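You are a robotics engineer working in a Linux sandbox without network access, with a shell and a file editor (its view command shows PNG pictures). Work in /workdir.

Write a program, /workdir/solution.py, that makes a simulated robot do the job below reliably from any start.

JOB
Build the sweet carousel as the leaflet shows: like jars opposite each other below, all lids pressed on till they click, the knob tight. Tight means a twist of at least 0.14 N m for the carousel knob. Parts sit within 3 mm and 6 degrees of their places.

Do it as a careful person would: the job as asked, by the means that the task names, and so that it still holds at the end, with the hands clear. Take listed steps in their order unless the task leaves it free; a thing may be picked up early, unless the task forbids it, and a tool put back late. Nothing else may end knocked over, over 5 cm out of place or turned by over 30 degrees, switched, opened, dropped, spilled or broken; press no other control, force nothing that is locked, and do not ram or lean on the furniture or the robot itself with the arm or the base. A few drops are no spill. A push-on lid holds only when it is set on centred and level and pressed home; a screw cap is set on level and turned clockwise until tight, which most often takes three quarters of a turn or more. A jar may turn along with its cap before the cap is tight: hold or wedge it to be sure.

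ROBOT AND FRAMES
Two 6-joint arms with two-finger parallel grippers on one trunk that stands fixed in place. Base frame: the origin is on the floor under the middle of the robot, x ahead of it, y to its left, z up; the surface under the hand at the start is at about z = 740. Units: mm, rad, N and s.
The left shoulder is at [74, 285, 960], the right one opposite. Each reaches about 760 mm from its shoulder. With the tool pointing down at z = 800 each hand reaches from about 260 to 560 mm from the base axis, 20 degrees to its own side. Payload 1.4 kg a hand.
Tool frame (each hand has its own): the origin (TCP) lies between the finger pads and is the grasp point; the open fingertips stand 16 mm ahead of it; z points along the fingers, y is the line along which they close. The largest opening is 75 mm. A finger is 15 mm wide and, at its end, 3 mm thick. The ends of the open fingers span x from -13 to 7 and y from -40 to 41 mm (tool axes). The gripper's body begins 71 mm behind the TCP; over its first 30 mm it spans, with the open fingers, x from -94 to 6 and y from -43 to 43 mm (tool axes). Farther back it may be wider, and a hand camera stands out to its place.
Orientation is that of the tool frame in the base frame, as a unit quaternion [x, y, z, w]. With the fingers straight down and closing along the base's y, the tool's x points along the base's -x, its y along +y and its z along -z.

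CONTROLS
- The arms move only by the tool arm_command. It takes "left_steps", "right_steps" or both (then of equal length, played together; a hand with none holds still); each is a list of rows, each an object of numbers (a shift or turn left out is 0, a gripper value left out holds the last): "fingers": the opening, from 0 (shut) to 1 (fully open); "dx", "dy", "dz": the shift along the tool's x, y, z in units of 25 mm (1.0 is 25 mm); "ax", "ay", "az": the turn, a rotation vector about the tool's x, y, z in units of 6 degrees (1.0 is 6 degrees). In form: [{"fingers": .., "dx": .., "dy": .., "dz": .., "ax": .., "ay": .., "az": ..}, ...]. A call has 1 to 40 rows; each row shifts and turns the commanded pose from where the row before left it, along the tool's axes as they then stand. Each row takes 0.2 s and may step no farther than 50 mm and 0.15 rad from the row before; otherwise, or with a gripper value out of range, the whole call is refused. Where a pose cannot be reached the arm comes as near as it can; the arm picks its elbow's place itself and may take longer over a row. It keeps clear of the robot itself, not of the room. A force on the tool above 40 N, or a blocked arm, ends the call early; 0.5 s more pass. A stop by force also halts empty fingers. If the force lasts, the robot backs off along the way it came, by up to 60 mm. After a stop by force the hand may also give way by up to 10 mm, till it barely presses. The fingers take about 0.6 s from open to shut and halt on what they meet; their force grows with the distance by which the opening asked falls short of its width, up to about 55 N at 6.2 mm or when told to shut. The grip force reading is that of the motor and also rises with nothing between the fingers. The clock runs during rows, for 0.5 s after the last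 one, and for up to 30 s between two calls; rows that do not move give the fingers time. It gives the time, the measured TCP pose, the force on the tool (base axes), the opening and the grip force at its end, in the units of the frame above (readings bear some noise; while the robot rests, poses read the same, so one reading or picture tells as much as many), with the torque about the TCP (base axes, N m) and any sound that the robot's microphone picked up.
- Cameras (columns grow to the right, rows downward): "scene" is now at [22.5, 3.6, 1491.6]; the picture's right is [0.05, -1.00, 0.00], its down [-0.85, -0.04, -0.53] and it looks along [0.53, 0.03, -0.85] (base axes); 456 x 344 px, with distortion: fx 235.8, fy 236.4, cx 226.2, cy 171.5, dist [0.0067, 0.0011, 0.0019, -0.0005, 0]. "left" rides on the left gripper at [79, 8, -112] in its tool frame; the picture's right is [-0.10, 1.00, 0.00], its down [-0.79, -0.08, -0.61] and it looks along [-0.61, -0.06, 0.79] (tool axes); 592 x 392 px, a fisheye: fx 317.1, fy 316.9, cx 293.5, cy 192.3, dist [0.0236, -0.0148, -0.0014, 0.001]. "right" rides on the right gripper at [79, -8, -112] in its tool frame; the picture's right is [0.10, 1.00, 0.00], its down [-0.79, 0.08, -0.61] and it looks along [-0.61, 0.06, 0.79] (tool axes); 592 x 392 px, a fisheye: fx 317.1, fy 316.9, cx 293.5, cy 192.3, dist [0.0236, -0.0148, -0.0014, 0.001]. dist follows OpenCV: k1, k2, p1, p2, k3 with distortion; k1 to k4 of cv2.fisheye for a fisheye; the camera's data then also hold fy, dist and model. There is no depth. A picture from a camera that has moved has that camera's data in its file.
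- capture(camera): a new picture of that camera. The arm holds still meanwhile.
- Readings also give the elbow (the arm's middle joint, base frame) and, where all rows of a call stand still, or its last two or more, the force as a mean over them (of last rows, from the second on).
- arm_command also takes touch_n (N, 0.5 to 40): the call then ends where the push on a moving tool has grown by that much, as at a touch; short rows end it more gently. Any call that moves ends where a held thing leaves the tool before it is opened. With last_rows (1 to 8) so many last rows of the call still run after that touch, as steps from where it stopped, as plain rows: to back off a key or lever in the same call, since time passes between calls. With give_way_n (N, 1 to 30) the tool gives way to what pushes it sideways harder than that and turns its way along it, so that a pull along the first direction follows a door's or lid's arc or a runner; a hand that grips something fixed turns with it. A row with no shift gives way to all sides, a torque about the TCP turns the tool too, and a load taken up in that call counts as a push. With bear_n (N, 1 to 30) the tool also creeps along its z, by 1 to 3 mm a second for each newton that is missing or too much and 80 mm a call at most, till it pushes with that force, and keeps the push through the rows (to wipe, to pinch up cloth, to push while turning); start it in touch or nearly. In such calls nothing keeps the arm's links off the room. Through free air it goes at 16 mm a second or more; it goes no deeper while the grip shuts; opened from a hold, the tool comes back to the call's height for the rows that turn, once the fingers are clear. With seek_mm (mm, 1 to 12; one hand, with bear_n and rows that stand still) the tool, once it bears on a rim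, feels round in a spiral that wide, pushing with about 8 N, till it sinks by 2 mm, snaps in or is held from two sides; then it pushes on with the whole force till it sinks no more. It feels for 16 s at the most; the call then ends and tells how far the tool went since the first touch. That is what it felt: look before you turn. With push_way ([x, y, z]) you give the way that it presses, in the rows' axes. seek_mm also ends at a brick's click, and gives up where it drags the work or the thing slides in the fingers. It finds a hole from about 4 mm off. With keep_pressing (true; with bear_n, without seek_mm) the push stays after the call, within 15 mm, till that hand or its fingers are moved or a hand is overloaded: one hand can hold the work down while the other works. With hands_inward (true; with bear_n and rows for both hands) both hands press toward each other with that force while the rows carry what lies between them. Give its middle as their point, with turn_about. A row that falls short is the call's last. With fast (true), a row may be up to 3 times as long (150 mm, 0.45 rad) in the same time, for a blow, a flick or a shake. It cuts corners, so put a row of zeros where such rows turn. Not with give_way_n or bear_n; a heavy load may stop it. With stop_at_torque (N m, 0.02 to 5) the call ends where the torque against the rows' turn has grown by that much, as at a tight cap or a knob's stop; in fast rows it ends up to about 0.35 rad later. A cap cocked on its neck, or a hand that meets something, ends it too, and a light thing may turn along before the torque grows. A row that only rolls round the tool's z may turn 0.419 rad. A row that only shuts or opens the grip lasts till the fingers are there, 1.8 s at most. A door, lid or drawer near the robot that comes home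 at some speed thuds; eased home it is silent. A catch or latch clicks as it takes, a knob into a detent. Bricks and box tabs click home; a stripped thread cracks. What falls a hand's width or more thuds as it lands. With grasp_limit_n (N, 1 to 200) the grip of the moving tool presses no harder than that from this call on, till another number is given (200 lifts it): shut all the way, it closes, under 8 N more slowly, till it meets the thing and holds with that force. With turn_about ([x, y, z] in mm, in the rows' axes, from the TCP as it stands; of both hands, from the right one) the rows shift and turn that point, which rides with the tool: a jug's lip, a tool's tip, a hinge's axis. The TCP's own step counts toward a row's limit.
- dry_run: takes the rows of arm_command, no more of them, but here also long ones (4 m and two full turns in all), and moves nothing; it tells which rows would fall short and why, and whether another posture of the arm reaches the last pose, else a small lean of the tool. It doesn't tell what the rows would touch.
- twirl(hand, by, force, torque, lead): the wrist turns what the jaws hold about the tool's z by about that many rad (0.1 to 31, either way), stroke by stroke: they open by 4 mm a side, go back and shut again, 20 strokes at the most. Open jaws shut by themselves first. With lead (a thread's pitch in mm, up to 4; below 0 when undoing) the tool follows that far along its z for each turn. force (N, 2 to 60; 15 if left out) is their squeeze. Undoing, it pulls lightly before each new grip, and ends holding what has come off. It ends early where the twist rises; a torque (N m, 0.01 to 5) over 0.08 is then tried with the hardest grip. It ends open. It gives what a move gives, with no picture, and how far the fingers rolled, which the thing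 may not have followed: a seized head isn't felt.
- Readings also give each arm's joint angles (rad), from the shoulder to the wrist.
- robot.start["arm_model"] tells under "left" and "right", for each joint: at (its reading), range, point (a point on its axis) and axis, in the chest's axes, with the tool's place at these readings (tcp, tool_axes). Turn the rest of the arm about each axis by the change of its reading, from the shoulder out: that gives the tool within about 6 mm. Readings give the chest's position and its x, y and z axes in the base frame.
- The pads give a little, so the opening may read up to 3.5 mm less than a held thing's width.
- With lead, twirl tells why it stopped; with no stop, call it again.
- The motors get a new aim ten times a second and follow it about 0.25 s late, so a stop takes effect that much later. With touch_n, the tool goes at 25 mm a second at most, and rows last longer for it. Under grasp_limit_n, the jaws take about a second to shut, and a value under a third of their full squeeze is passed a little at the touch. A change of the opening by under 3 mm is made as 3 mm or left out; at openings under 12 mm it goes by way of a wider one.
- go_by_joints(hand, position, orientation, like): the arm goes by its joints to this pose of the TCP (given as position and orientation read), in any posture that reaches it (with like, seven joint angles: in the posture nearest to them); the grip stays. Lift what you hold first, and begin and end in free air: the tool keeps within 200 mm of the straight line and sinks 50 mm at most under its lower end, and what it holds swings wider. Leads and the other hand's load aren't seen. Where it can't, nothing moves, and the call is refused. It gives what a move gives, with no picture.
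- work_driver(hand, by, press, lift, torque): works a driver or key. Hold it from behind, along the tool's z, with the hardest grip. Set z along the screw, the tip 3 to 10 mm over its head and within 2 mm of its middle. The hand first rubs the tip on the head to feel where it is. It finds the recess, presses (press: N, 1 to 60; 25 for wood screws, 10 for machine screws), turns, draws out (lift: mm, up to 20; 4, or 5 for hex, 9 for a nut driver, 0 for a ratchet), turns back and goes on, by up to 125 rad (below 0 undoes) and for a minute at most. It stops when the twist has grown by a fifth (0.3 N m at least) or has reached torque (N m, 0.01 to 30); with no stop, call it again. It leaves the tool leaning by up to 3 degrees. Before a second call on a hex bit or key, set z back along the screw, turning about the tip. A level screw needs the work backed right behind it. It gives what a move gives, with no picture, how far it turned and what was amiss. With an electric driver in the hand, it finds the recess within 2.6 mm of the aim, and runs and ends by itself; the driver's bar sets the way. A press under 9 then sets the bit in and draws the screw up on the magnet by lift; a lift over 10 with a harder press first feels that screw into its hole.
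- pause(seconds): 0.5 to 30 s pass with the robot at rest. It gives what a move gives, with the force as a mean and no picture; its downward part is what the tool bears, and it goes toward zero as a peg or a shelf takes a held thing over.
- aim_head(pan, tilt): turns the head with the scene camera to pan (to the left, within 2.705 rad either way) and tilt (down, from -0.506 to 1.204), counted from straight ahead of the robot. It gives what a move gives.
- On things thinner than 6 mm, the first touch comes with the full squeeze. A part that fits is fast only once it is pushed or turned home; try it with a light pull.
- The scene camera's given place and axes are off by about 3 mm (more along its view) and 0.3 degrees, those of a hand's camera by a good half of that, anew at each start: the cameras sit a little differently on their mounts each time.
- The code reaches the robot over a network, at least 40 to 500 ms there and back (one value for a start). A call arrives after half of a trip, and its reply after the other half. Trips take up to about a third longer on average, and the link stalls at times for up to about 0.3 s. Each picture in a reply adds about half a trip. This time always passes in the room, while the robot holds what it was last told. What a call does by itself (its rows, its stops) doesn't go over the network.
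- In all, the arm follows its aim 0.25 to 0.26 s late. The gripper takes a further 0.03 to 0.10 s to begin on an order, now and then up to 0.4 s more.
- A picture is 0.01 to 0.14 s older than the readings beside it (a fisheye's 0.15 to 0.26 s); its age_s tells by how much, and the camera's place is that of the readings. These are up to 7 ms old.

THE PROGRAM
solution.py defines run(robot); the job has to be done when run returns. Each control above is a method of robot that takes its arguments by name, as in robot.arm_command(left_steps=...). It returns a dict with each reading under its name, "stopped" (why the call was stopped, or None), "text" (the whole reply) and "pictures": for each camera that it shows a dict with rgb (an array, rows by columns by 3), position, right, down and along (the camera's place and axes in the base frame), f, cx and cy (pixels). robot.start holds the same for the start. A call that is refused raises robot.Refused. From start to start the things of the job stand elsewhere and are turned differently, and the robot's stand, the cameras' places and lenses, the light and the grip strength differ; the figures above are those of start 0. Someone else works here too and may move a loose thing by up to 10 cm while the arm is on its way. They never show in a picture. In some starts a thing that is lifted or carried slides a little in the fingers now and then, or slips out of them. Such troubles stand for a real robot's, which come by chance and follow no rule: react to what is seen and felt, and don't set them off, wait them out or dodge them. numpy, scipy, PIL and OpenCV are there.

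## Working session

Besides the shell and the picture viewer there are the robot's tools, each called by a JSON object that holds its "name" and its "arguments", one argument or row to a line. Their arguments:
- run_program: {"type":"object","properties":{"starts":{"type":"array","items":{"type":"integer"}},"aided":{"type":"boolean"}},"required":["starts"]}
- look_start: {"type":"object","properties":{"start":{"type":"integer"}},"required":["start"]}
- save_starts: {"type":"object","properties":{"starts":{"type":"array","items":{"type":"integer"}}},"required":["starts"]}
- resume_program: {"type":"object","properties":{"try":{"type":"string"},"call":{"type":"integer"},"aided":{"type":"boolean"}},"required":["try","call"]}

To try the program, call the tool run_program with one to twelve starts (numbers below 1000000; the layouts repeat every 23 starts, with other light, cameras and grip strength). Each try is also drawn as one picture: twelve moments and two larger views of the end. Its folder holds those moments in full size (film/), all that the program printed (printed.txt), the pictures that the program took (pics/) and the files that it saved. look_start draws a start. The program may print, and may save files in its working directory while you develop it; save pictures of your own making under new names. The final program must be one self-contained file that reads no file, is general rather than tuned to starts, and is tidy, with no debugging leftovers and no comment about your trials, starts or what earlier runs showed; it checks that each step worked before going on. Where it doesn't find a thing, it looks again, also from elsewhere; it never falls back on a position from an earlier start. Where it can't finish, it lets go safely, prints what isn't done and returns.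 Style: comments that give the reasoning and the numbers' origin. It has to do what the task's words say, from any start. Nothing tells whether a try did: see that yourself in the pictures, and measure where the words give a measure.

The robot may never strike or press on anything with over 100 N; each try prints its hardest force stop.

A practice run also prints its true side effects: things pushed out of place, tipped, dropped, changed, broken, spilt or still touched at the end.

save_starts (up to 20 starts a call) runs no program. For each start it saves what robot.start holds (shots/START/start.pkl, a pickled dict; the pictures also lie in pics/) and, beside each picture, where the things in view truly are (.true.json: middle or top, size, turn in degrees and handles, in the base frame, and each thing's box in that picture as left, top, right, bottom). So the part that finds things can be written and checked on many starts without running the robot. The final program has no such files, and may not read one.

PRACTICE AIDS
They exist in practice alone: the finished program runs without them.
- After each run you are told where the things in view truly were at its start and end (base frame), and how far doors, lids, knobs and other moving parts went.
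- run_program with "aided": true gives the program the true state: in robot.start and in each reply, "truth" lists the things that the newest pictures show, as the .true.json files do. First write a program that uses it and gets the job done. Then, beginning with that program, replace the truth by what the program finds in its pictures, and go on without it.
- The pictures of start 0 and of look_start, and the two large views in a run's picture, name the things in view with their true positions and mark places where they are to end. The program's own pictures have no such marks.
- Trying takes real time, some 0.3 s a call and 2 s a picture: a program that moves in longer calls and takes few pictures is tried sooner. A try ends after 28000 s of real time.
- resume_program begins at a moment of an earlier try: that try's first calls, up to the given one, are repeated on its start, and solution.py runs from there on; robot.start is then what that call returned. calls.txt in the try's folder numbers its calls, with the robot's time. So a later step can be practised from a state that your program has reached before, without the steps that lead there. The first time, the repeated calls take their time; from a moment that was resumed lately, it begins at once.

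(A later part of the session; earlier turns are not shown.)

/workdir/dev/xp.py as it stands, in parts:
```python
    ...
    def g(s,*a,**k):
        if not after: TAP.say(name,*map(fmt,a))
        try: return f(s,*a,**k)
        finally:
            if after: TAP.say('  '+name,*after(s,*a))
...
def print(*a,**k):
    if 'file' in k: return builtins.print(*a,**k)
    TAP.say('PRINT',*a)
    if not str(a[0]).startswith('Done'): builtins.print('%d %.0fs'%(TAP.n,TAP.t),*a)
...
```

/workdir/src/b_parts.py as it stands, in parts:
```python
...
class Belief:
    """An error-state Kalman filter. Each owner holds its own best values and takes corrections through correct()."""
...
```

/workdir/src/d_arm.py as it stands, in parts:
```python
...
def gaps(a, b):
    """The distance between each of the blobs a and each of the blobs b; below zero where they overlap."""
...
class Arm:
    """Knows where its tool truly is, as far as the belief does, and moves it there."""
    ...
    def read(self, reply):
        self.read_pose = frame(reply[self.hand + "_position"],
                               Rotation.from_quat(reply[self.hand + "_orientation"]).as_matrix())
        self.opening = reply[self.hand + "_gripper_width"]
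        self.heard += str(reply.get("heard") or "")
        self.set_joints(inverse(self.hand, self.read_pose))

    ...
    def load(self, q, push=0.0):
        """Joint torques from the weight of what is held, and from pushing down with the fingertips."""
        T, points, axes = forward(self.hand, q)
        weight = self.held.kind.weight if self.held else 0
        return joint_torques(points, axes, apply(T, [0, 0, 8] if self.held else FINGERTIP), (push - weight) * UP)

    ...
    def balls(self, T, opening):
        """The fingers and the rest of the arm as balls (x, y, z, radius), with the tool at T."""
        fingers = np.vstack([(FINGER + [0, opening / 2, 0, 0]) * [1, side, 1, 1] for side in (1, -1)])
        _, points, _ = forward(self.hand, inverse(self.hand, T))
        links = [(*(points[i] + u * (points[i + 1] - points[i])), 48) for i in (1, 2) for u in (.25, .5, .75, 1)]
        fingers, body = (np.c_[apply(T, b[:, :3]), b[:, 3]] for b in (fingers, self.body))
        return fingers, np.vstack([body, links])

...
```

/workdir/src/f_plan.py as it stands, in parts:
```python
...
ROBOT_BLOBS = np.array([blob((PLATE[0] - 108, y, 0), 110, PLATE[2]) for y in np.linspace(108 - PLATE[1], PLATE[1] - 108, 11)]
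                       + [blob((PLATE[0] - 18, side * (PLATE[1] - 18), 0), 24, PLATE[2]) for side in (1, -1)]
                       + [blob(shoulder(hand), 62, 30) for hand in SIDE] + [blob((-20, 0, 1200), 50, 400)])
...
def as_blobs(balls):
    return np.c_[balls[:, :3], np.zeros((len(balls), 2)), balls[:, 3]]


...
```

```bash
cd /workdir; cat src/c_vision.py; cat dev/mock.py; cat dev/ed.py
```

```text
# ---------------------------------------------------------------- pictures

# No single picture of a part is trusted beyond the accuracy of the part's model.
MODEL_ACCURACY = play(.15, .15, .3, .2)


def camera_frame(picture):
    u, _, v = np.linalg.svd(np.array([picture["right"], picture["down"], picture["along"]], float).T)
    return frame(picture["position"], u @ v)


class Shot:
    """One picture with its lens. blocked marks the pixels that the camera's own gripper covers."""

    def __init__(self, picture, camera):
        self.camera = camera
        self.image = np.asarray(picture["rgb"], np.float32)
        self.focal = np.array([picture["f"], picture.get("fy", picture["f"])])
        self.centre = np.array([picture["cx"], picture["cy"]])
        self.lens = np.r_[picture.get("dist", ()), np.zeros(5)]
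        self.fisheye = picture.get("model") == "fisheye"
        self.size = np.array(self.image.shape[1::-1])
        self.blocked = np.zeros(self.image.shape[:2], np.uint8)
        self.accuracy = MODEL_ACCURACY
        smooth = cv2.GaussianBlur(self.image, (0, 0), 1.3 if self.fisheye else .8)
        self.slopes = [cv2.Sobel(smooth, cv2.CV_32F, 1 - i, i) / 8 for i in (0, 1)]

    def pixels(self, X):
        """Pixels of points given in the camera's frame (OpenCV's two lens models)."""
        k = self.lens
        if self.fisheye:
            r = np.hypot(X[..., 0], X[..., 1]) + 1e-9
            t = np.arctan2(r, X[..., 2])
            flat = X[..., :2] * (t * np.polyval([k[3], k[2], k[1], k[0], 1], t * t) / r)[..., None]
        else:
            x, y = (X[..., i] / np.maximum(X[..., 2], 1e-3) for i in (0, 1))
            r2 = x * x + y * y
            grow = np.polyval([k[4], k[1], k[0], 1], r2)
            flat = np.stack([x * grow + 2 * k[2] * x * y + k[3] * (r2 + 2 * x * x),
                             y * grow + 2 * k[3] * x * y + k[2] * (r2 + 2 * y * y)], -1)
        return flat * self.focal + self.centre

    def project(self, points):
        return self.pixels(apply(invert(self.camera.pose()), points))

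    def overlooks(self, places):
        """Whether it looks down on these places by over 20 degrees. A flatter view confuses height with distance."""
        eye = self.camera.place()
        return eye[2] - TABLE > np.tan(20 * DEG) * apart(places, eye)

    def shows(self, uv, fingers_too=True):
        inside = ((uv > 3) & (uv < self.size - 4)).all(-1)
        u, v = np.moveaxis(np.clip(uv, 0, self.size - 1).astype(int), -1, 0)
        return inside & (self.blocked[v, u] < (1 if fingers_too else 2))

    @staticmethod
    def sample(image, uv):
        flat = np.pad(uv.reshape(-1, 2), ((0, -(uv.size // 2) % 256), (0, 0))).astype(np.float32).reshape(-1, 256, 2)
        values = cv2.remap(image, flat, None, cv2.INTER_CUBIC, borderMode=cv2.BORDER_REPLICATE)
        return values.reshape(-1, 3)[:uv.size // 2].reshape(*uv.shape[:-1], 3)

    def trace(self, T, line):
        """For an outline at pose T: its pixels, their outward normals, the length of edge (px) that each stands for,
        and how each pixel moves (2x6) with the part's six errors."""
        to_camera = invert(self.camera.pose()) @ T
        X = apply(to_camera, line.points)
        uv = self.pixels(X)
        rate = np.stack([self.pixels(X + .1 * axis) - uv for axis in to_camera[:3, :3].T], -1) / .1
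        tangent, outward = (np.einsum("nij,nj->ni", rate, v) for v in (line.along, line.outward))
        normal = unit(tangent[:, ::-1] * [1, -1])
        normal *= np.sign((normal * outward).sum(1))[:, None]
        rate = np.concatenate([rate, np.cross(line.points[:, None], rate)], -1)
        return np.where(X[:, 2:] > 20, uv, -99), normal, np.linalg.norm(tangent, axis=1) * line.length, rate

    def edge_strength(self, uv, normal, mix):
        """From -1 to 1: how well the picture's slope at each pixel suits an edge with this normal."""
        across = -sum(self.sample(self.slopes[i], uv) * normal[..., i:i + 1] for i in (0, 1))
        # Slopes of 10 grey levels a pixel are clear edges; an edge of unknown sign counts for less.
        return np.where(mix.any(-1), np.tanh((across * mix).sum(-1) / 10), np.tanh(abs(across).mean(-1) / 10) - .3)

    def edge_offsets(self, uv, normal, mix, reach):
        """How far along its normal each edge point truly lies (px, to a tenth or so), and the contrast there."""
        steps = np.arange(-reach - 1, reach + 1.01, .5)
        across = uv[:, None] + steps[:, None] * normal[:, None]
        profile = sum(self.sample(self.image, across + k * (normal[:, ::-1] * [1, -1])[:, None]) for k in (-1, 0, 1)) / 3
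        fall = profile[:, :-4] + profile[:, 1:-3] - profile[:, 3:-1] - profile[:, 4:]
        fall = np.where(mix.any(1)[:, None], (fall * mix[:, None]).sum(2), abs(fall).mean(2))
        steps = steps[2:-2]
        peak = (fall[:, 1:-1] >= fall[:, :-2]) & (fall[:, 1:-1] > fall[:, 2:])
        i = 1 + np.argmax(np.where(peak, fall[:, 1:-1], -1) * np.exp(-(steps[1:-1] / reach) ** 2), 1)
        rows = np.arange(len(i))
        a, b, c = (fall[rows, i + k] for k in (-1, 0, 1))
        return steps[i] + np.clip(.25 * (a - c) / np.minimum(a - 2 * b + c, -1e-3), -.5, .5), b * peak[rows, i - 1]


def hidden(eye, points, parts, balls):
    """Which points are hidden from the eye by these parts, these balls (x, y, z, radius) or the robot's plate."""
    distance = np.linalg.norm(points - eye, axis=1)[:, None]
    ways = (points - eye) / distance
    along = ways @ (balls[:, :3] - eye).T
    miss = ((balls[:, :3] - eye) ** 2).sum(1) - along ** 2
    covered = ((miss < balls[:, 3] ** 2) & (along > 0) & (along < distance)).any(1)
    crossing = eye + ways * (PLATE[2] - eye[2]) / (ways[:, 2:] + 1e-9)
    covered |= (eye[2] > PLATE[2]) & (points[:, 2] < PLATE[2]) & (crossing[:, 0] < PLATE[0] + 6) & (abs(crossing[:, 1]) < PLATE[1] + 6)
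    for part, T, margin in parts:
        e, d = (eye - T[:3, 3]) @ T[:3, :3], ways @ T[:3, :3] + 1e-9
        radius, bottom, top = (np.array(part.kind.solids) + [margin, -margin, margin]).T
        a, b = (d[:, :2] ** 2).sum(1)[:, None], (d[:, :2] @ e[:2])[:, None]
        root = b * b - a * (e[:2] @ e[:2] - radius ** 2)
        half = np.sqrt(np.maximum(root, 0))
        caps = np.sort([(bottom - e[2]) / d[:, 2:], (top - e[2]) / d[:, 2:]], 0)
        enter, leave = np.maximum((-b - half) / a, caps[0]), np.minimum((half - b) / a, caps[1])
        covered |= ((root > 0) & (enter < leave) & (leave > 0) & (enter < distance - 3)).any(1)
    return covered


# step: the part's six errors; share: the part of the visible outline that was found; length: of that outline (px).
Sighting = namedtuple("Sighting", "step information pull share length surprise")


def fit_outline(shot, T, line, cov, held=False):
    """Fits an outline, believed at pose T with covariance cov, to the picture. None if too little of it shows."""

    def solve(information, pull):
        return cov @ np.linalg.solve(np.eye(6) + information @ cov, pull)

    uv, normal, length, rate = shot.trace(T, line)
    shows = shot.shows(uv, not held)
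    if shows.sum() < 10 or length[shows].sum() < 16:
        return None

    # First the outline is tried on a grid of poses, up to three standard deviations along each way in which its
    # errors move it across itself. The grid is 1.5 px fine, or coarser if that would take over 4000 poses.
    some = np.flatnonzero(shows)[::1 + shows.sum() // 70]
    variances, ways = np.linalg.eigh(cov)
    root = ways * np.sqrt(np.maximum(variances, 0))
    _, sizes, modes = np.linalg.svd(np.einsum("ni,nij->nj", normal[some], rate[some]) @ root / np.sqrt(len(some)))
    counts = next(n for n in (np.floor(3 * sizes / fine) for fine in 1.5 * 1.2 ** np.arange(60)) if (2 * n + 1).prod() < 4000)
    tries = np.stack(np.meshgrid(*(np.arange(-n, n + 1) * 3 / (n + .5) for n in counts)), -1).reshape(-1, 6)
    odds = (tries ** 2).sum(1)
    steps = tries[odds < 13] @ modes @ root.T
    tried = uv[some] + np.einsum("nij,hj->hni", rate[some], steps)
    score = (shot.edge_strength(tried, normal[some], line.mix[some]) * shot.shows(tried, not held)).mean(1)
    step = steps[np.argmax(score - .012 * odds[odds < 13])]

    # Then each edge point looks for its edge, in ever narrower strips, and the pose follows by least squares.
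    for reach in (6, 4, 3, 2, 2) if shot.fisheye else (3, 2, 2):
        uv, normal, length, rate = shot.trace(T @ nudge(step), line)
        shows = shot.shows(uv, not held)
        if shows.sum() < 10:
            return None
        offset, contrast = shot.edge_offsets(uv[shows], normal[shows], line.mix[shows], reach)
        rows = np.einsum("ni,nij->nj", normal[shows], rate[shows])
        signed = line.mix[shows].any(1)
        # Points scatter by about 0.4 px, and those nearer than 3 px to each other share their noise.
        weight = (np.clip(contrast / 30, 0, 1) ** 2 * np.minimum(length[shows] / 3, 1) * np.where(signed, 1, .4)
                  / (1 + (offset / (reach / 3)) ** 2) ** 2 / .4 ** 2)
        # Blur and sharpening make a whole outline look up to 0.2 px too wide or narrow; that is averaged out.
        weights = np.diag(weight) - np.outer(weight, weight) / (weight.sum() + 1 / .2 ** 2)
        information, pull = rows.T @ weights @ rows, rows.T @ weights @ (offset + rows @ step)
        damping = np.linalg.inv(np.eye(6) + information * shot.accuracy ** 2)
        information, pull = damping @ information, damping @ pull
        step = solve(information, pull)
    counted = length[shows] * np.where(signed, 1, .3)
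    found = (abs(offset) < 1) & (contrast > 10)
    surprise = step @ (pull - information @ step)
    return Sighting(step, information, pull, counted[found].sum() / counted.sum(), counted.sum(), surprise)


def tinted(colours, tint):
    """Which of these colours (relative to the table top's) suit a kind's tint."""
    hue, saturation, value = cv2.cvtColor(np.float32(np.maximum(colours, 0))[None], cv2.COLOR_RGB2HSV)[0].T
    first, last, least, darkest, brightest = tint
    # Kinds without a colour of their own must be nearly grey.
    right = ((hue - first) % 360 <= last - first) & (saturation > least) if least else saturation < .33
    return right & (value > darkest) & (value < brightest)


def candidates(shot, name, places, table_colour):
    """Those of the places on the table at which the picture shows the colour and outline of this kind, best first."""
    kind, eye = KINDS[name], shot.camera.pose()[:3, 3]
    toward = ray(bearing(eye - places))
    uv = shot.project(places + kind.patch[0] * toward + kind.patch[1] * UP)
    places = places[shot.shows(uv) & tinted(shot.sample(shot.image, uv) / table_colour, kind.tint)]
    if not len(places):
        return []
    # The parts are round, so one outline, turned toward the camera, does for all places.
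    line = outline(name, np.array([np.median(apart(places, eye)), 0, eye[2] - TABLE]))
    some = np.flatnonzero((line.edge < 3) & line.mix.any(1))
    some = some[::1 + len(some) // 40]
    if len(some) < 6:
        return []
    turns = Rotation.from_rotvec(np.outer(bearing(eye - places), UP)).as_matrix()
    uv, ahead, outside = (shot.project(places[:, None] + np.einsum("gij,nj->gni", turns, (line.points + by)[some]))
                          for by in (0, .2 * line.along, .2 * line.outward))
    normal = unit((ahead - uv)[..., ::-1] * [1, -1])
    normal *= np.sign((normal * (outside - uv)).sum(-1))[..., None]
    score = (shot.edge_strength(uv, normal, line.mix[some]) * shot.shows(uv)).mean(1)
    best = []
    while len(best) < kind.count + 6 and score.max() > .2:
        best.append((score.max(), places[score.argmax()]))
        score[apart(places, best[-1][1]) < 1.5 * kind.solids[0][0] + 5] = 0
    return best
import pickle,sys,time,glob,re
src=''.join(open(f).read() for f in sorted(glob.glob('/workdir/src/*.py'))); exec(compile(src,'sol','exec'))
LAY=pickle.load(open('/workdir/dev/layouts.pkl','rb'))
class R:
    class Refused(Exception): pass
    def __init__(s,k): s.start=pickle.load(open(f'/workdir/shots/{k}/start.pkl','rb'))
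def look(s,c):
    S['looks']+=1
    for p in s.parts:
        p.sighting=Sighting(0,0,0,1,100,0); p.credit=3
        if getattr(p,'rest',0): p.spin_by(p.rest,0); p.rest=0
    s.belief.cov*=0
World.look=look
def follow(a,poses,opening=None,free=True,push=0,rest=1):
    fr=sys._getframe(1); c=fr.f_code.co_name
    if c=='move': c=fr.f_back.f_code.co_name
    if opening is not None: a.opening=opening
    S['t']+=.2*(len(poses)+rest)+.7
    if c in('travel','park','unfold'):
        pl=Planner(J.world,a); m=min(pl.room(T,a.opening,cargo=a.held and (a.held,a.held.local)) for T in poses[1:-2] or poses)
        if m<3: S['log'].append('gap%.0f'%m)
    j=min(a.room_in_joints(T) for T in poses)
    if j<-.02: S['log'].append('J%s%.2f'%(c,j))
    a.set_joints(a.joints_for(poses[-1]))
    if c=='press' and np.max(push)>19: a.heard+='snap'
    if c=='screw' and not free: S['strokes']+=1
    return {'text':'',a.hand+'_moment':[0,0,.3*(J.world.named('knob')[0].local[2,3]<209)]}
Arm.follow=follow
def grip(a,opening,**k):
    S['t']+=1.3
    if opening==0:
        p=a.held or min(J.world.parts,key=lambda p:np.linalg.norm(apply(p.pose(),[0,0,p.kind.grip[1] if p.kind.grip else 999])-apply(a.pose(),FINGERTIP))); opening=2*p.kind.grip[0]
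    a.opening=opening
Arm.grip=grip
def wrapm(name,f2):
    f=getattr(Job,name)
    def g(s,*a): S['log'].append(f2(*a)); return f(s,*a)
    setattr(Job,name,g)
wrapm('bring',lambda arm,p,lean,seat:'%s%s%.0f'%(''.join(w[0] for w in p.name.split()),arm.hand[0].upper(),lean/DEG)+'>'*(seat.host is None))
wrapm('press',lambda arm,lean,lid:'P%s%.0f/%.0fN'%(arm.hand[0].upper(),lean/DEG,arm.strength(J.pressing_pose(arm,lid,lean))))
_sb=Part.spin_by
def sb(p,a,d):
    if sys._getframe(1).f_code.co_name=='drag': p.rest=a; S['log'].append('T%.0f'%(2*a/DEG))
    _sb(p,a,d)
Part.spin_by=sb
_set=Planner.setting
def setting(s,part,hold,seat):
    r=_set(s,part,hold,seat)
    if sys._getframe(1).f_code.co_name=='plan' and (r[2] or r[0]>1.5): S['log'].append('(%.1f,%d)'%(r[0],r[2])) if not S['log'][-1].startswith('(') else 0
    return r
Planner.setting=setting
_pick=Planner.pick
def pick(s,*a):
    r=_pick(s,*a)
    if sys._getframe(1).f_code.co_name=='take' and r[0]>1.5: S['log'].append('[%.1f]'%r[0])
    return r
Planner.pick=pick
for k in map(int,sys.argv[1:]):
    S=dict(t=0,looks=0,log=[],strokes=0); J=Job(R(k)); t0=time.time(); rng=np.random.default_rng(k)
    for a in J.arms: a.errors[:]=0; a.known=None
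    for n in KINDS:
        L=[c for m,c in LAY[k] if m==n][:KINDS[n].count]
        while len(L)<KINDS[n].count:
            c=np.array({'knob':(722,-13)}.get(n,(0,0))) if k==14 else rng.uniform((300,-300),(550,100))
            if k==14 or min(apart(c,d) for _,d in LAY[k])>75: L.append(c); LAY[k].append((n,c))
        for c in L: J.world.add(n).local=frame([*c,TABLE],turn(2,rng.uniform(0,6)))
    try:
        J.survey()
        for st in J.steps(): J.persist(*st[1:])
    except Trouble as t:
        S['log'].append('FAIL '+str(t))
        for p in J.world.parts:
            if p.name in str(t) and not p.fitted:
                a=J.nearest_arms(p.place())[0]; pl=J.planner(a); own=bearing(p.place()-shoulder(a.hand)); o=min((q for q in J.world.parts if q is not p),key=lambda q:apart(q.place(),p.place()))
                print('  ',p.name,p.place()[:2],a.hand,'%.0f'%apart(p.place(),shoulder(a.hand)),'near',o.name,o.place()[:2].round(),' '.join('%d:%.2f/%.0f'%(round(l/DEG),min(a.room_in_joints(shifted(T,h*UP)) for h in(0,hover_height(p.kind))),pl.room(T,open_width(p.kind),touched=(p,'table'))) for l in LEANS[2:] for T in [grasp_pose(p.place(),p.kind,own,l)]))
    J.finish()
    print(k,'t%.0f l%d s%d cpu%.0f'%(S['t'],S['looks'],S['strokes'],time.time()-t0),' '.join(S['log']),flush=True)
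def sub(f,a,b):
    f='/workdir/'+f; s=open(f).read(); assert s.count(a)==1,(f,a,s.count(a)); open(f,'w').write(s.replace(a,b))
def span(f,a,b,new):
    f='/workdir/'+f; s=open(f).read(); i=s.index(a); j=s.index(b,i) if b else len(s); open(f,'w').write(s[:i]+new+s[j:])
```

View /workdir/start0/pics/000_scene.png

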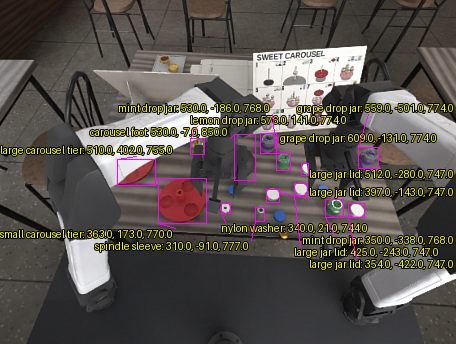

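```bash
cd /workdir; cut -c1-170 runs/024_start1/trace.txt | grep -v LAYOUT | grep -v 'look [a-z]*  n' | sed -n 1,175p; nproc
```

```text
[3 10s]   look scene lt0:0.8/0*999 st0:0.9/0*999 ff0:0.9/0*999 bl0:1.0/0*999 bl1:1.0/0*999 bl2:0.8/0*999 wl0:0.9/0*999 wl1:0.7/0*999 wl2:0.7/0*999 wl3:0.8/0*999 gj0:0.9/0
[7 25s]   look left ff0:0.8/8 mj1:1.0/0*999 mj2:1.0/0*999 n 16
[15 48s] CHECKPOINT 0
[15 48s] bring left ww0[ 298 -108  740] 50 seat[459   7 775]
[19 68s]   look left ff0:0.5/0 n 14
[21 70s]   look left wl1:0.5/0 wl2:0.0/0 wl3:0.5/0 n 10
[26 81s]   look left ww0:0.8/1 n 8
[26 81s]   inspect [ -0.7  -2.1 216.7] sd 1.05 tilt 0.2 err[1.3 2.2 0.7] t0 err[4.1 0.4 0.5] t0
[28 84s]   look left ww0:0.8/0 n 9
[29 84s]   inspect [  1.    0.3 194.7] sd 0.86 tilt 0.1 err[2.1 1.6 0.7] t1 err[4.  0.4 0.5] t0
[33 92s]   wiggle [-2.5 -0.7 -8.6]
[33 92s]   in [ -4.6  -0.6 175.3]
[35 97s]   wiggle [ 4.4 -0.2 -2.4]
[35 97s]   in [  2.8  -0.1 168.8]
[36 101s]   lower [-1.2  0.2 76.6] hd 0 q3 2.04
[39 104s]   look left kk0:0.5/0 n 12
[41 108s]   look left wl3:0.6/0 n 11
[41 108s]   fitted ww0 [-0.1 -0.1 -0.3] tilt 1.2 share 0.95 err[ 3.7  1.2 -0.3] t0
[41 108s] PRINT Done the washer
[41 108s] CHECKPOINT 1
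[41 108s] bring left lt0[396 417 740] 56 seat[459   7 783]
[50 131s]   look left lt0:0.9/2 n 5
[51 131s]   look scene lt0:1.0/1 n 20
[51 131s]   inspect [  0.3  -3.8 205.2] sd 0.52 tilt 0.3 err[2.9 0.5 0.2] t0 err[3.6 0.3 0.5] t0
[53 134s]   look left lt0:0.8/0 n 5
[54 134s]   look scene lt0:0.9/0 n 20
[54 134s]   inspect [  3.4  -2.  188.4] sd 0.46 tilt 0.6 err[2.8 0.3 0.4] t1 err[3.5 0.3 0.5] t0
[61 145s]   in [  0.1  -0.3 169. ]
[62 147s]   in [ -0.1  -0.1 155.6]
[63 152s]   lower [0.2 0.1 0. ] hd 0 q3 2.18
[66 156s]   look left wl1:0.5/0 n 8
[66 156s]   fitted lt0 [ 0.2 -0.5  0.1] tilt 0.2 share 0.92 err[4.  0.5 0.1] t0
[66 156s] PRINT Done the large tier
[66 156s] CHECKPOINT 2
[66 156s] bring right lj0[ 478 -325  740] 38 seat[405 -28 786]
[76 187s]   look right lj0:1.0/0 n 6
[76 187s]   inspect [ 0.3 -2.2 37.2] sd 0.48 tilt 0.3 err[ 4.1  0.  -0.2] t0 err[3.9 0.6 0. ] t0
[78 189s]   look right lj0:1.0/0 n 7
[78 189s]   inspect [-1.6 -0.5 13.9] sd 0.37 tilt 0.2 err[ 3.   0.9 -0.4] t0 err[3.9 0.6 0.1] t0
[85 200s]   in [ 1.6  0.4 -0.7]
[85 200s]   lower [ 0.2  0.2 -0.9] hd 0 q3 2.09
[88 204s]   fitted lj0 [-0.6  1.8 -0.7] tilt 0.2 share 0.94 err[3.9 0.3 0.2] t3
[88 204s] bring right gj0[ 507 -421  740] 44 seat[495 -46 787]
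[97 228s]   look right gj0:1.0/0 n 5
[97 228s]   inspect [-1.5 -1.7 35.4] sd 0.50 tilt 0.6 err[3.8 0.7 0.1] t1 err[ 2.9  0.  -0.1] t3
[99 230s]   look right gj0:1.0/0 n 4
[99 230s]   inspect [-0.  -0.6 14.1] sd 0.39 tilt 0.3 err[ 3.2  0.7 -0.2] t0 err[ 3.   0.  -0.2] t3
[100 232s]   in [ 1.2 -0.3  0.2]
[100 232s]   lower [0.2 0.2 0.2] hd 22 q3 1.84
[103 236s]   fitted gj0 [ 0.6 -1.   0.3] tilt 1.0 share 1.00 err[ 3.  -0.5  0.7] t3
[103 236s] bring left gj1[ 511 -233  740] 56 seat[422  60 789]
[114 276s]   look left gj1:0.9/0 n 7
[114 276s]   inspect [-2.5 -0.1 34.3] sd 0.48 tilt 0.7 err[ 4.  -0.2  0.3] t1 err[ 3.9  0.2 -0.2] t3
[116 279s]   look left gj1:1.0/0 n 7
[116 279s]   inspect [-1.4  2.3 12.7] sd 0.43 tilt 0.5 err[ 2.9  0.2 -0.3] t0 err[ 3.9  0.2 -0.2] t3
[123 290s]   in [ 1.4 -0.4 -0.1]
[123 290s]   lower [ 0.2 -0.2 -0.3] hd 7 q3 2.43
[126 293s]   look left ff0:0.5/0 n 10
[126 293s]   fitted gj1 [ 0.5 -0.4  0.7] tilt 0.6 share 1.00 err[2.  1.2 1. ] t3
[126 293s] drag lt0[459   8 784] -177
[129 319s]   push 2 [-1.6 -2.4 -0. ] [-2.2 -2.5  4.9]
[129 319s]   spin lt0 -39
[131 321s]   spin lt0 -13
[131 321s]   look right gj0:0.9/0*13 lj0:1.0/2*14 n 8
[131 321s] drag lt0[460   7 783] -125
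[134 349s]   push 2 [-3.9 -3.1 -0.8] [-1.7  0.8  2.2]
[134 349s]   spin lt0 -39
[136 351s]   spin lt0 -34
[136 351s]   look left gj0:1.0/0*37 lj0:0.9/0*36 n 15
[136 351s] bring right lj1[ 472 -125  740] 44 seat[459 -57 790]
[139 369s]   look right ss0:0.9/1*7 n 11
[146 382s]   look right lj1:1.0/0 n 5
[146 382s]   inspect [-1.2 -1.6 35.4] sd 0.47 tilt 0.2 err[ 3.3  1.  -0.1] t0 err[ 3.9  1.1 -0.5] t3
[148 384s]   look right lj1:1.0/0 n 5
[148 384s]   inspect [-0.3 -0.4 13.3] sd 0.39 tilt 0.1 err[ 3.2  1.1 -0.2] t0 err[ 4.   1.1 -0.6] t3
[149 386s]   in [ 0.8  0.1 -1.5]
[149 386s]   lower [ 0.1  0.1 -1.5] hd 7 q3 2.08
[152 390s]   fitted lj1 [-0.7 -0.3  0.2] tilt 0.3 share 1.00 err[3.  0.5 0.7] t0
[152 390s] PRINT Done the large jars
[152 390s] CHECKPOINT 3
[152 390s] bring left wl1[ 297 -210  740] 38 seat[394   8 847]
[163 425s]   look left wl1:0.8/0 n 13
[163 425s]   inspect [ 0.8 -1.4 37.8] sd 0.51 tilt 0.2 err[ 4.2 -0.4 -0.1] t0 err[3.3 1.  0.7] t0
[165 428s]   look left wl1:0.8/0 n 12
[165 428s]   inspect [ 1.4  1.3 14.2] sd 0.43 tilt 0.2 err[ 4.7  0.3 -0.7] t0 err[3.2 1.1 0.7] t0
[168 433s]   in [ 0.2 -0.4 -0.9]
[168 433s]   lower [-0.  -0.1 -0.9] hd 7 q3 2.01
[171 436s]   look left kk0:0.6/0 n 14
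[171 436s]   fitted wl1 [ 1.1  0.3 -1.2] tilt 0.4 share 0.96 err[ 4.  -0.5 -1.1] t0
[171 436s] press right 25 wl1[394   8 848]
[174 452s]   look right ss0:0.9/1*8 n 9
[174 452s]   fitted wl1 [-0.4  0.2 -0.9] tilt 0.2 share 0.98 err[ 3.1  0.6 -0.7] t0
[176 456s]   push 6 [-1.7 -2.2 -3.5] [0.3 0.9 5.8]
[177 458s]   TEXT heard: snap
[177 458s]   push 18 [-2.6 -2.7 -5.3] [-0.9  1.  18.7]
[178 460s]   push 0 [1.5 0.3 0.6] [ 0.6  0.5 -0.1]
[180 462s]   spin lt0 1
[180 462s]   fitted wl1 [-0.1 -0.1 -1.2] tilt 0.8 share 0.86 err[3.5 0.7 0.8] t0
[180 462s] bring right wl0[280  17 740] 44 seat[461 -56 848]
[189 482s]   look right wl0:0.8/0 n 9
[189 482s]   inspect [ 0.   0.6 36.8] sd 0.66 tilt 0.3 err[ 4.4  1.8 -0.1] t0 err[3.5 1.1 0.7] t0
[191 484s]   look right wl0:0.8/0 n 7
[191 484s]   inspect [ 0.1  0.8 14.9] sd 0.53 tilt 0.1 err[ 4.5  0.9 -0. ] t0 err[3.4 1.1 0.7] t0
[194 489s]   in [ 1.   0.  -0.9]
[194 489s]   lower [ 0.1  0.1 -1. ] hd 7 q3 2.02
[197 492s]   fitted wl0 [ 0.3  1.1 -0.7] tilt 0.0 share 0.89 err[ 4.4  1.5 -0.5] t0
[197 492s] press right 20 wl0[461 -56 848]
[199 497s]   fitted wl0 [-0.1  0.4 -0.6] tilt 0.4 share 0.97 err[ 3.7  1.3 -0.5] t0
[201 502s]   push 6 [-1.6 -2.4 -3.4] [-0.5 -1.1  5.3]
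[202 504s]   TEXT heard: snap
[202 504s]   push 18 [-2.  -1.7 -5.3] [-2.8 -2.3 17. ]
[203 505s]   push 0 [1.3 0.5 0.2] [-0.2  0.4 -0.6]
[205 507s]   spin lt0 2
[205 507s]   fitted wl0 [-0.1 -0.2 -0.9] tilt 0.8 share 0.98 err[ 2.8 -0.2  1.6] t0
[205 507s] bring left wl2[ 229 -294  740] 44 seat[456  71 848]
[211 532s]   look left kk0:0.5/0 n 6
[212 534s]   TEXT left hand out of reach, approached as far as the arm can: row 3 (row 3: the arm would meet the robot's body; short by 10.0 mm and 0.0 rad)
[215 540s] PRINT Trying again, as the fingers closed to 0 mm on the white lid.
[215 540s] bring left wl2[ 229 -294  740] 50 seat[456  71 848]
[224 564s]   look left wl2:0.7/0 n 11
[224 564s]   inspect [-5.3 -0.8 43.4] sd 0.69 tilt 1.2 err[4.1 0.1 0.7] t1 err[ 3.2  1.1 -0.1] t0
[226 566s]   look left wl2:0.9/0 n 11
[226 566s]   inspect [-7.8  4.4 13.9] sd 0.56 tilt 2.0 err[ 4.8 -0.8  0.2] t2 err[ 3.3  1.1 -0.1] t0
[234 581s]   wiggle [-7.6  1.1  0.3]
[235 584s]   wiggle [-7.   0.3  0.3]
[236 588s]   wiggle [-7.4  0.6 -0.1]
[237 591s]   wiggle [-7.6  0.9 -0.5]
[239 594s]   lower [-8.   6.  31.1] hd 0 q3 2.12
[240 595s] PRINT Once more, as the white lid catches on its way down.
[242 597s]   look left lt0:0.0/0 bl2:1.0/4*14 wl0:0.0/0 wl2:0.5/0 wl3:0.8/2*9 gj0:0.5/12 lj0:0.0/0 lj1:0.0/0 mj1:1.0/0*5 mj2:1.0/1*7 n 8
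[243 597s]   spin lt0 -6
[243 597s]   look scene bl2:0.8/2*11 wl0:0.8/0*6 wl1:0.8/0*5 wl3:0.7/1*9 gj0:0.8/0*6 gj1:0.7/0*7 lj0:0.9/0*6 lj1:0.8/0*7 mj1:0.6/0 mj2:0.5/0 n 18
[243 597s]   inspect [-14.2   2.4  35.2] sd 1.51 tilt 2.0 err[ 3.2 -3.3  1.8] t2 err[3.  1.6 1.2] t0
[245 600s]   look left wl2:0.5/0 mj1:0.9/8 n 11
[246 600s]   look scene mj2:0.6/0 n 17
[246 600s]   inspect [-8.3  9.1  7.1] sd 0.73 tilt 2.7 err[ 2.8 -0.9  1.2] t2 err[2.7 0.3 1.7] t0
[254 616s]   wiggle [-6.9  1.8 -1. ]
[255 619s]   wiggle [-7.1  1.6 -0.9]
[256 623s]   wiggle [-7.4  3.2 -0.6]
[257 626s]   wiggle [-7.   4.6 -0.6]
[259 629s]   lower [-8.5  5.  30.4] hd 0 q3 2.09
[260 630s] PRINT Once more, as the white lid catches on its way down.
[262 632s]   look left wl0:0.0/0 wl1:0.0/0 wl2:0.7/1 gj0:0.0/0 gj1:0.0/0 lj0:0.0/0 lj1:0.0/0 mj1:0.9/8 n 7
[263 632s]   spin lt0 -16
[263 632s]   look scene wl0:0.8/0*16 wl1:0.8/0*16 gj0:0.9/0*16 gj1:0.8/0*17 lj0:0.9/0*17 lj1:0.8/0*17 n 18
[263 632s]   inspect [-26.5   6.6  35.3] sd 1.63 tilt 0.2 err[2.3 0.2 1.3] t3 err[3.7 1.6 0.6] t0
[265 636s]   look left wl2:0.6/0 n 12
[266 636s]   inspect [-7.4  7.3  8.1] sd 0.90 tilt 2.1 err[2.  1.2 0.9] t1 err[3.  0.9 0.5] t0
[274 651s]   wiggle [-5.8 -1.   0.9]
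[275 655s]   wiggle [-5.4 -1.3  0.8]
[276 658s]   wiggle [-5.2 -0.1  0.6]
[277 661s]   wiggle [-5.6  0.2  0.3]
[279 664s]   lower [-8.1  5.1 31.5] hd -14 q3 1.92
[280 666s] PRINT Trying again, as the white lid catches on its way down.
[283 672s]   look left wl2:0.7/0 n 2
[283 672s]   inspect [-15.3  -4.2  33. ] sd 0.00 tilt 1.7 err[ 4.6  0.6 -0.5] t2 
[285 676s]   lower [-5.6  0.1  7.7] hd 0 q3 2.67
[287 680s] bring left wl2[395 369 740] 38 seat[480  66 847]
[289 683s]   look left lj0:1.0/10 n 6
[295 695s] PRINT Trying again, as the fingers closed to 0 mm on the white lid.
[295 695s] drag lt0[459   6 783] -123
[297 712s]   push 2 [-11.9   2.4  -0.2] [-1.3 -0.4  3.5]
[297 712s]   spin lt0 -39
[299 714s]   spin lt0 -29
[299 714s]   look left wl0:1.0/0*31 wl1:0.9/0*32 gj0:1.0/0*33 lj1:1.0/0*31 n 15
[299 714s] bring right wl3[ 389 -349  740] 44 seat[461 -56 848]
[302 731s]   look right bl2:1.0/9 n 11
[304 734s]   look right kk0:0.5/0 n 10
[309 746s]   look right wl2:0.9/1*10 wl3:0.8/0 n 11
[309 746s]   inspect [ 1.5 -0.3 40.5] sd 0.57 tilt 0.3 err[3.9 1.3 0.4] t0 err[3.6 0.6 0.5] t0
[311 749s]   look right wl3:0.9/0 n 9
[311 749s]   inspect [ 1.4 -0.2 14.6] sd 0.46 tilt 0.3 err[ 4.8  1.4 -0.5] t0 err[3.5 0.6 0.5] t0
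[314 754s]   in [ 1.1  0.  -0.3]
[314 754s]   lower [ 0.1  0.1 -0.3] hd 7 q3 2.01
[317 757s]   fitted wl3 [-1.2 -0.7 -0.8] tilt 0.6 share 0.97 err[ 4.5  1.5 -0.9] t0
2
```

```bash
cd /workdir; cat > /tmp/c212.py <<'E'
import pickle,glob
exec(''.join(open(f).read() for f in sorted(glob.glob('/workdir/src/*.py'))))
np.set_printoptions(suppress=True,precision=2,linewidth=200)
L=pickle.load(open('runs/024_start1/log.pkl','rb'))
class R: start=L[0][2]
b=Belief(); a=Arm(R,b,'left')
for i in (210,212,213):
    n,k,r=L[i]; a.read(r); T=a.read_pose; print(i,n,T[:3,3],a.q,a.opening)
    f,rest=a.balls(T,a.opening); g=gaps(as_blobs(rest),ROBOT_BLOBS); j=np.unravel_index(g.argmin(),g.shape); print(g.min(),j,rest[j[0]],ROBOT_BLOBS[j[1]]); print(g.min(1)[-16:]); print(gaps(as_blobs(f),ROBOT_BLOBS).min())
print(L[212][2]['text'])
a2=Arm(R,b,'right'); a2.read(L[212][2]); print(a2.read_pose[:3,3], gaps(as_blobs(rest),as_blobs(np.vstack(a2.balls(a2.read_pose,75)))).min())
E
python /tmp/c212.py; python - <<'E'
import pickle
d=pickle.load(open('/workdir/runs/022_start1/dry.pkl','rb')); print(type(d),len(d)); print(str(d[0])[:900] if isinstance(d,list) else list(d)[:5])
E
```

```text
210 arm_command [ 226.3 -297.5  794.8] [ 1.2   1.2   0.81  0.52  1.06 -0.65] 66.0
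-28.23781755444159 (np.int64(31), np.int64(13)) [ 89.43 223.72 983.72  48.  ] [ 60. 300. 960.  62.  30.   0.]
[129.87  65.76  85.03  82.92 108.74 114.12 120.22 128.93 -28.24  35.17  90.17  85.27 100.22  98.41  96.84  99.8 ]
29.4859179139588
212 arm_command [ 226.  -298.3  786.3] [ 1.2   1.21  0.82  0.49  1.06 -0.65] 66.0
-27.97235841594457 (np.int64(31), np.int64(13)) [ 89.42 223.43 983.02  48.  ] [ 60. 300. 960.  62.  30.   0.]
[129.49  63.67  81.03  82.16 108.22 113.58 119.67 128.38 -27.97  35.41  88.07  85.   100.09  92.85  90.29  92.71]
29.134293963396644
213 arm_command [ 225.5 -296.9  781.4] [ 1.2   1.22  0.83  0.49  1.06 -0.65] 0.0
-27.8397405330941 (np.int64(31), np.int64(13)) [ 89.46 223.3  982.66  48.  ] [ 60. 300. 960.  62.  30.   0.]
[128.98  62.89  79.22  82.05 107.77 113.15 119.27 127.99 -27.84  35.54  86.99  85.02  98.04  90.25  87.33  89.63]
57.71597404848016
time: 533.5
left_position: [226.0, -298.3, 786.3]
left_orientation: [0.783, 0.493, -0.313, 0.215]
left_force: [0.9, -0.4, 1.3]
left_moment: [0.02, 0.02, -0.02]
left_gripper_width: 66.0
left_gripper_force: 0.1
left_joint angles: [1.206, 1.211, 0.0, 0.827, 0.487, 1.058, -0.646]
left_elbow: [155.0, 50.1, 1052.9]
left hand out of reach, approached as far as the arm can: row 3 (row 3: the arm would meet the robot's body; short by 10.0 mm and 0.0 rad)
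right_position: [157.3, -515.7, 1007.1]
right_orientation: [0.555, 0.832, 0.0, -0.001]
right_force: [1.1, -1.4, -0.3]
right_moment: [-0.01, 0.01, 0.04]
right_gripper_width: 13.0
right_gripper_force: 0.0
right_joint angles: [-1.15, 0.038, 0.0, 1.681, 1.426, 1.573, 0.026]
right_elbow: [71.9, -326.8, 1223.9]
left joints allow a turn about the tool's z of: [0.0, -2.793]
chest position: [0.0, 0.0, 960.0]
chest axes: [[1.0, 0.0, 0.0], [0.0, 1.0, 0.0], [0.0, 0.0, 1.0]]
head pan, tilt: [0.04, 1.073]
[ 157.3 -515.7 1007.1] 99.19281061570649
<class 'list'> 413
('left', [array([[-9.27745935e-01,  3.73212379e-01,  1.13616109e-16,
         3.66156159e+02],
       [ 3.73212379e-01,  9.27745935e-01, -4.57053346e-17,
         1.76839915e+02],
       [-1.22464680e-16,  0.00000000e+00, -1.00000000e+00,
         1.00000000e+03],
       [ 0.00000000e+00,  0.00000000e+00,  0.00000000e+00,
         1.00000000e+00]]), array([[-8.88491239e-01,  3.73212379e-01,  2.67012805e-01,
         4.36664850e+02],
       [ 3.57421053e-01,  9.27745935e-01, -1.07413550e-01,
         1.48475774e+02],
       [-2.87808111e-01,  0.00000000e+00, -9.57688097e-01,
         9.00000000e+02],
       [ 0.00000000e+00,  0.00000000e+00,  0.00000000e+00,
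         1.00000000e+00]]), array([[-8.88491239e-01,  3.73212379e-01,  2.67012805e-01,
         4.36664850e+02],
       [ 3.57421053e-01,  9.27745935e-01, -1.07413550e-01,
         1.48475774e+02],
       [-2.87808111e-01,  0.00000000
```

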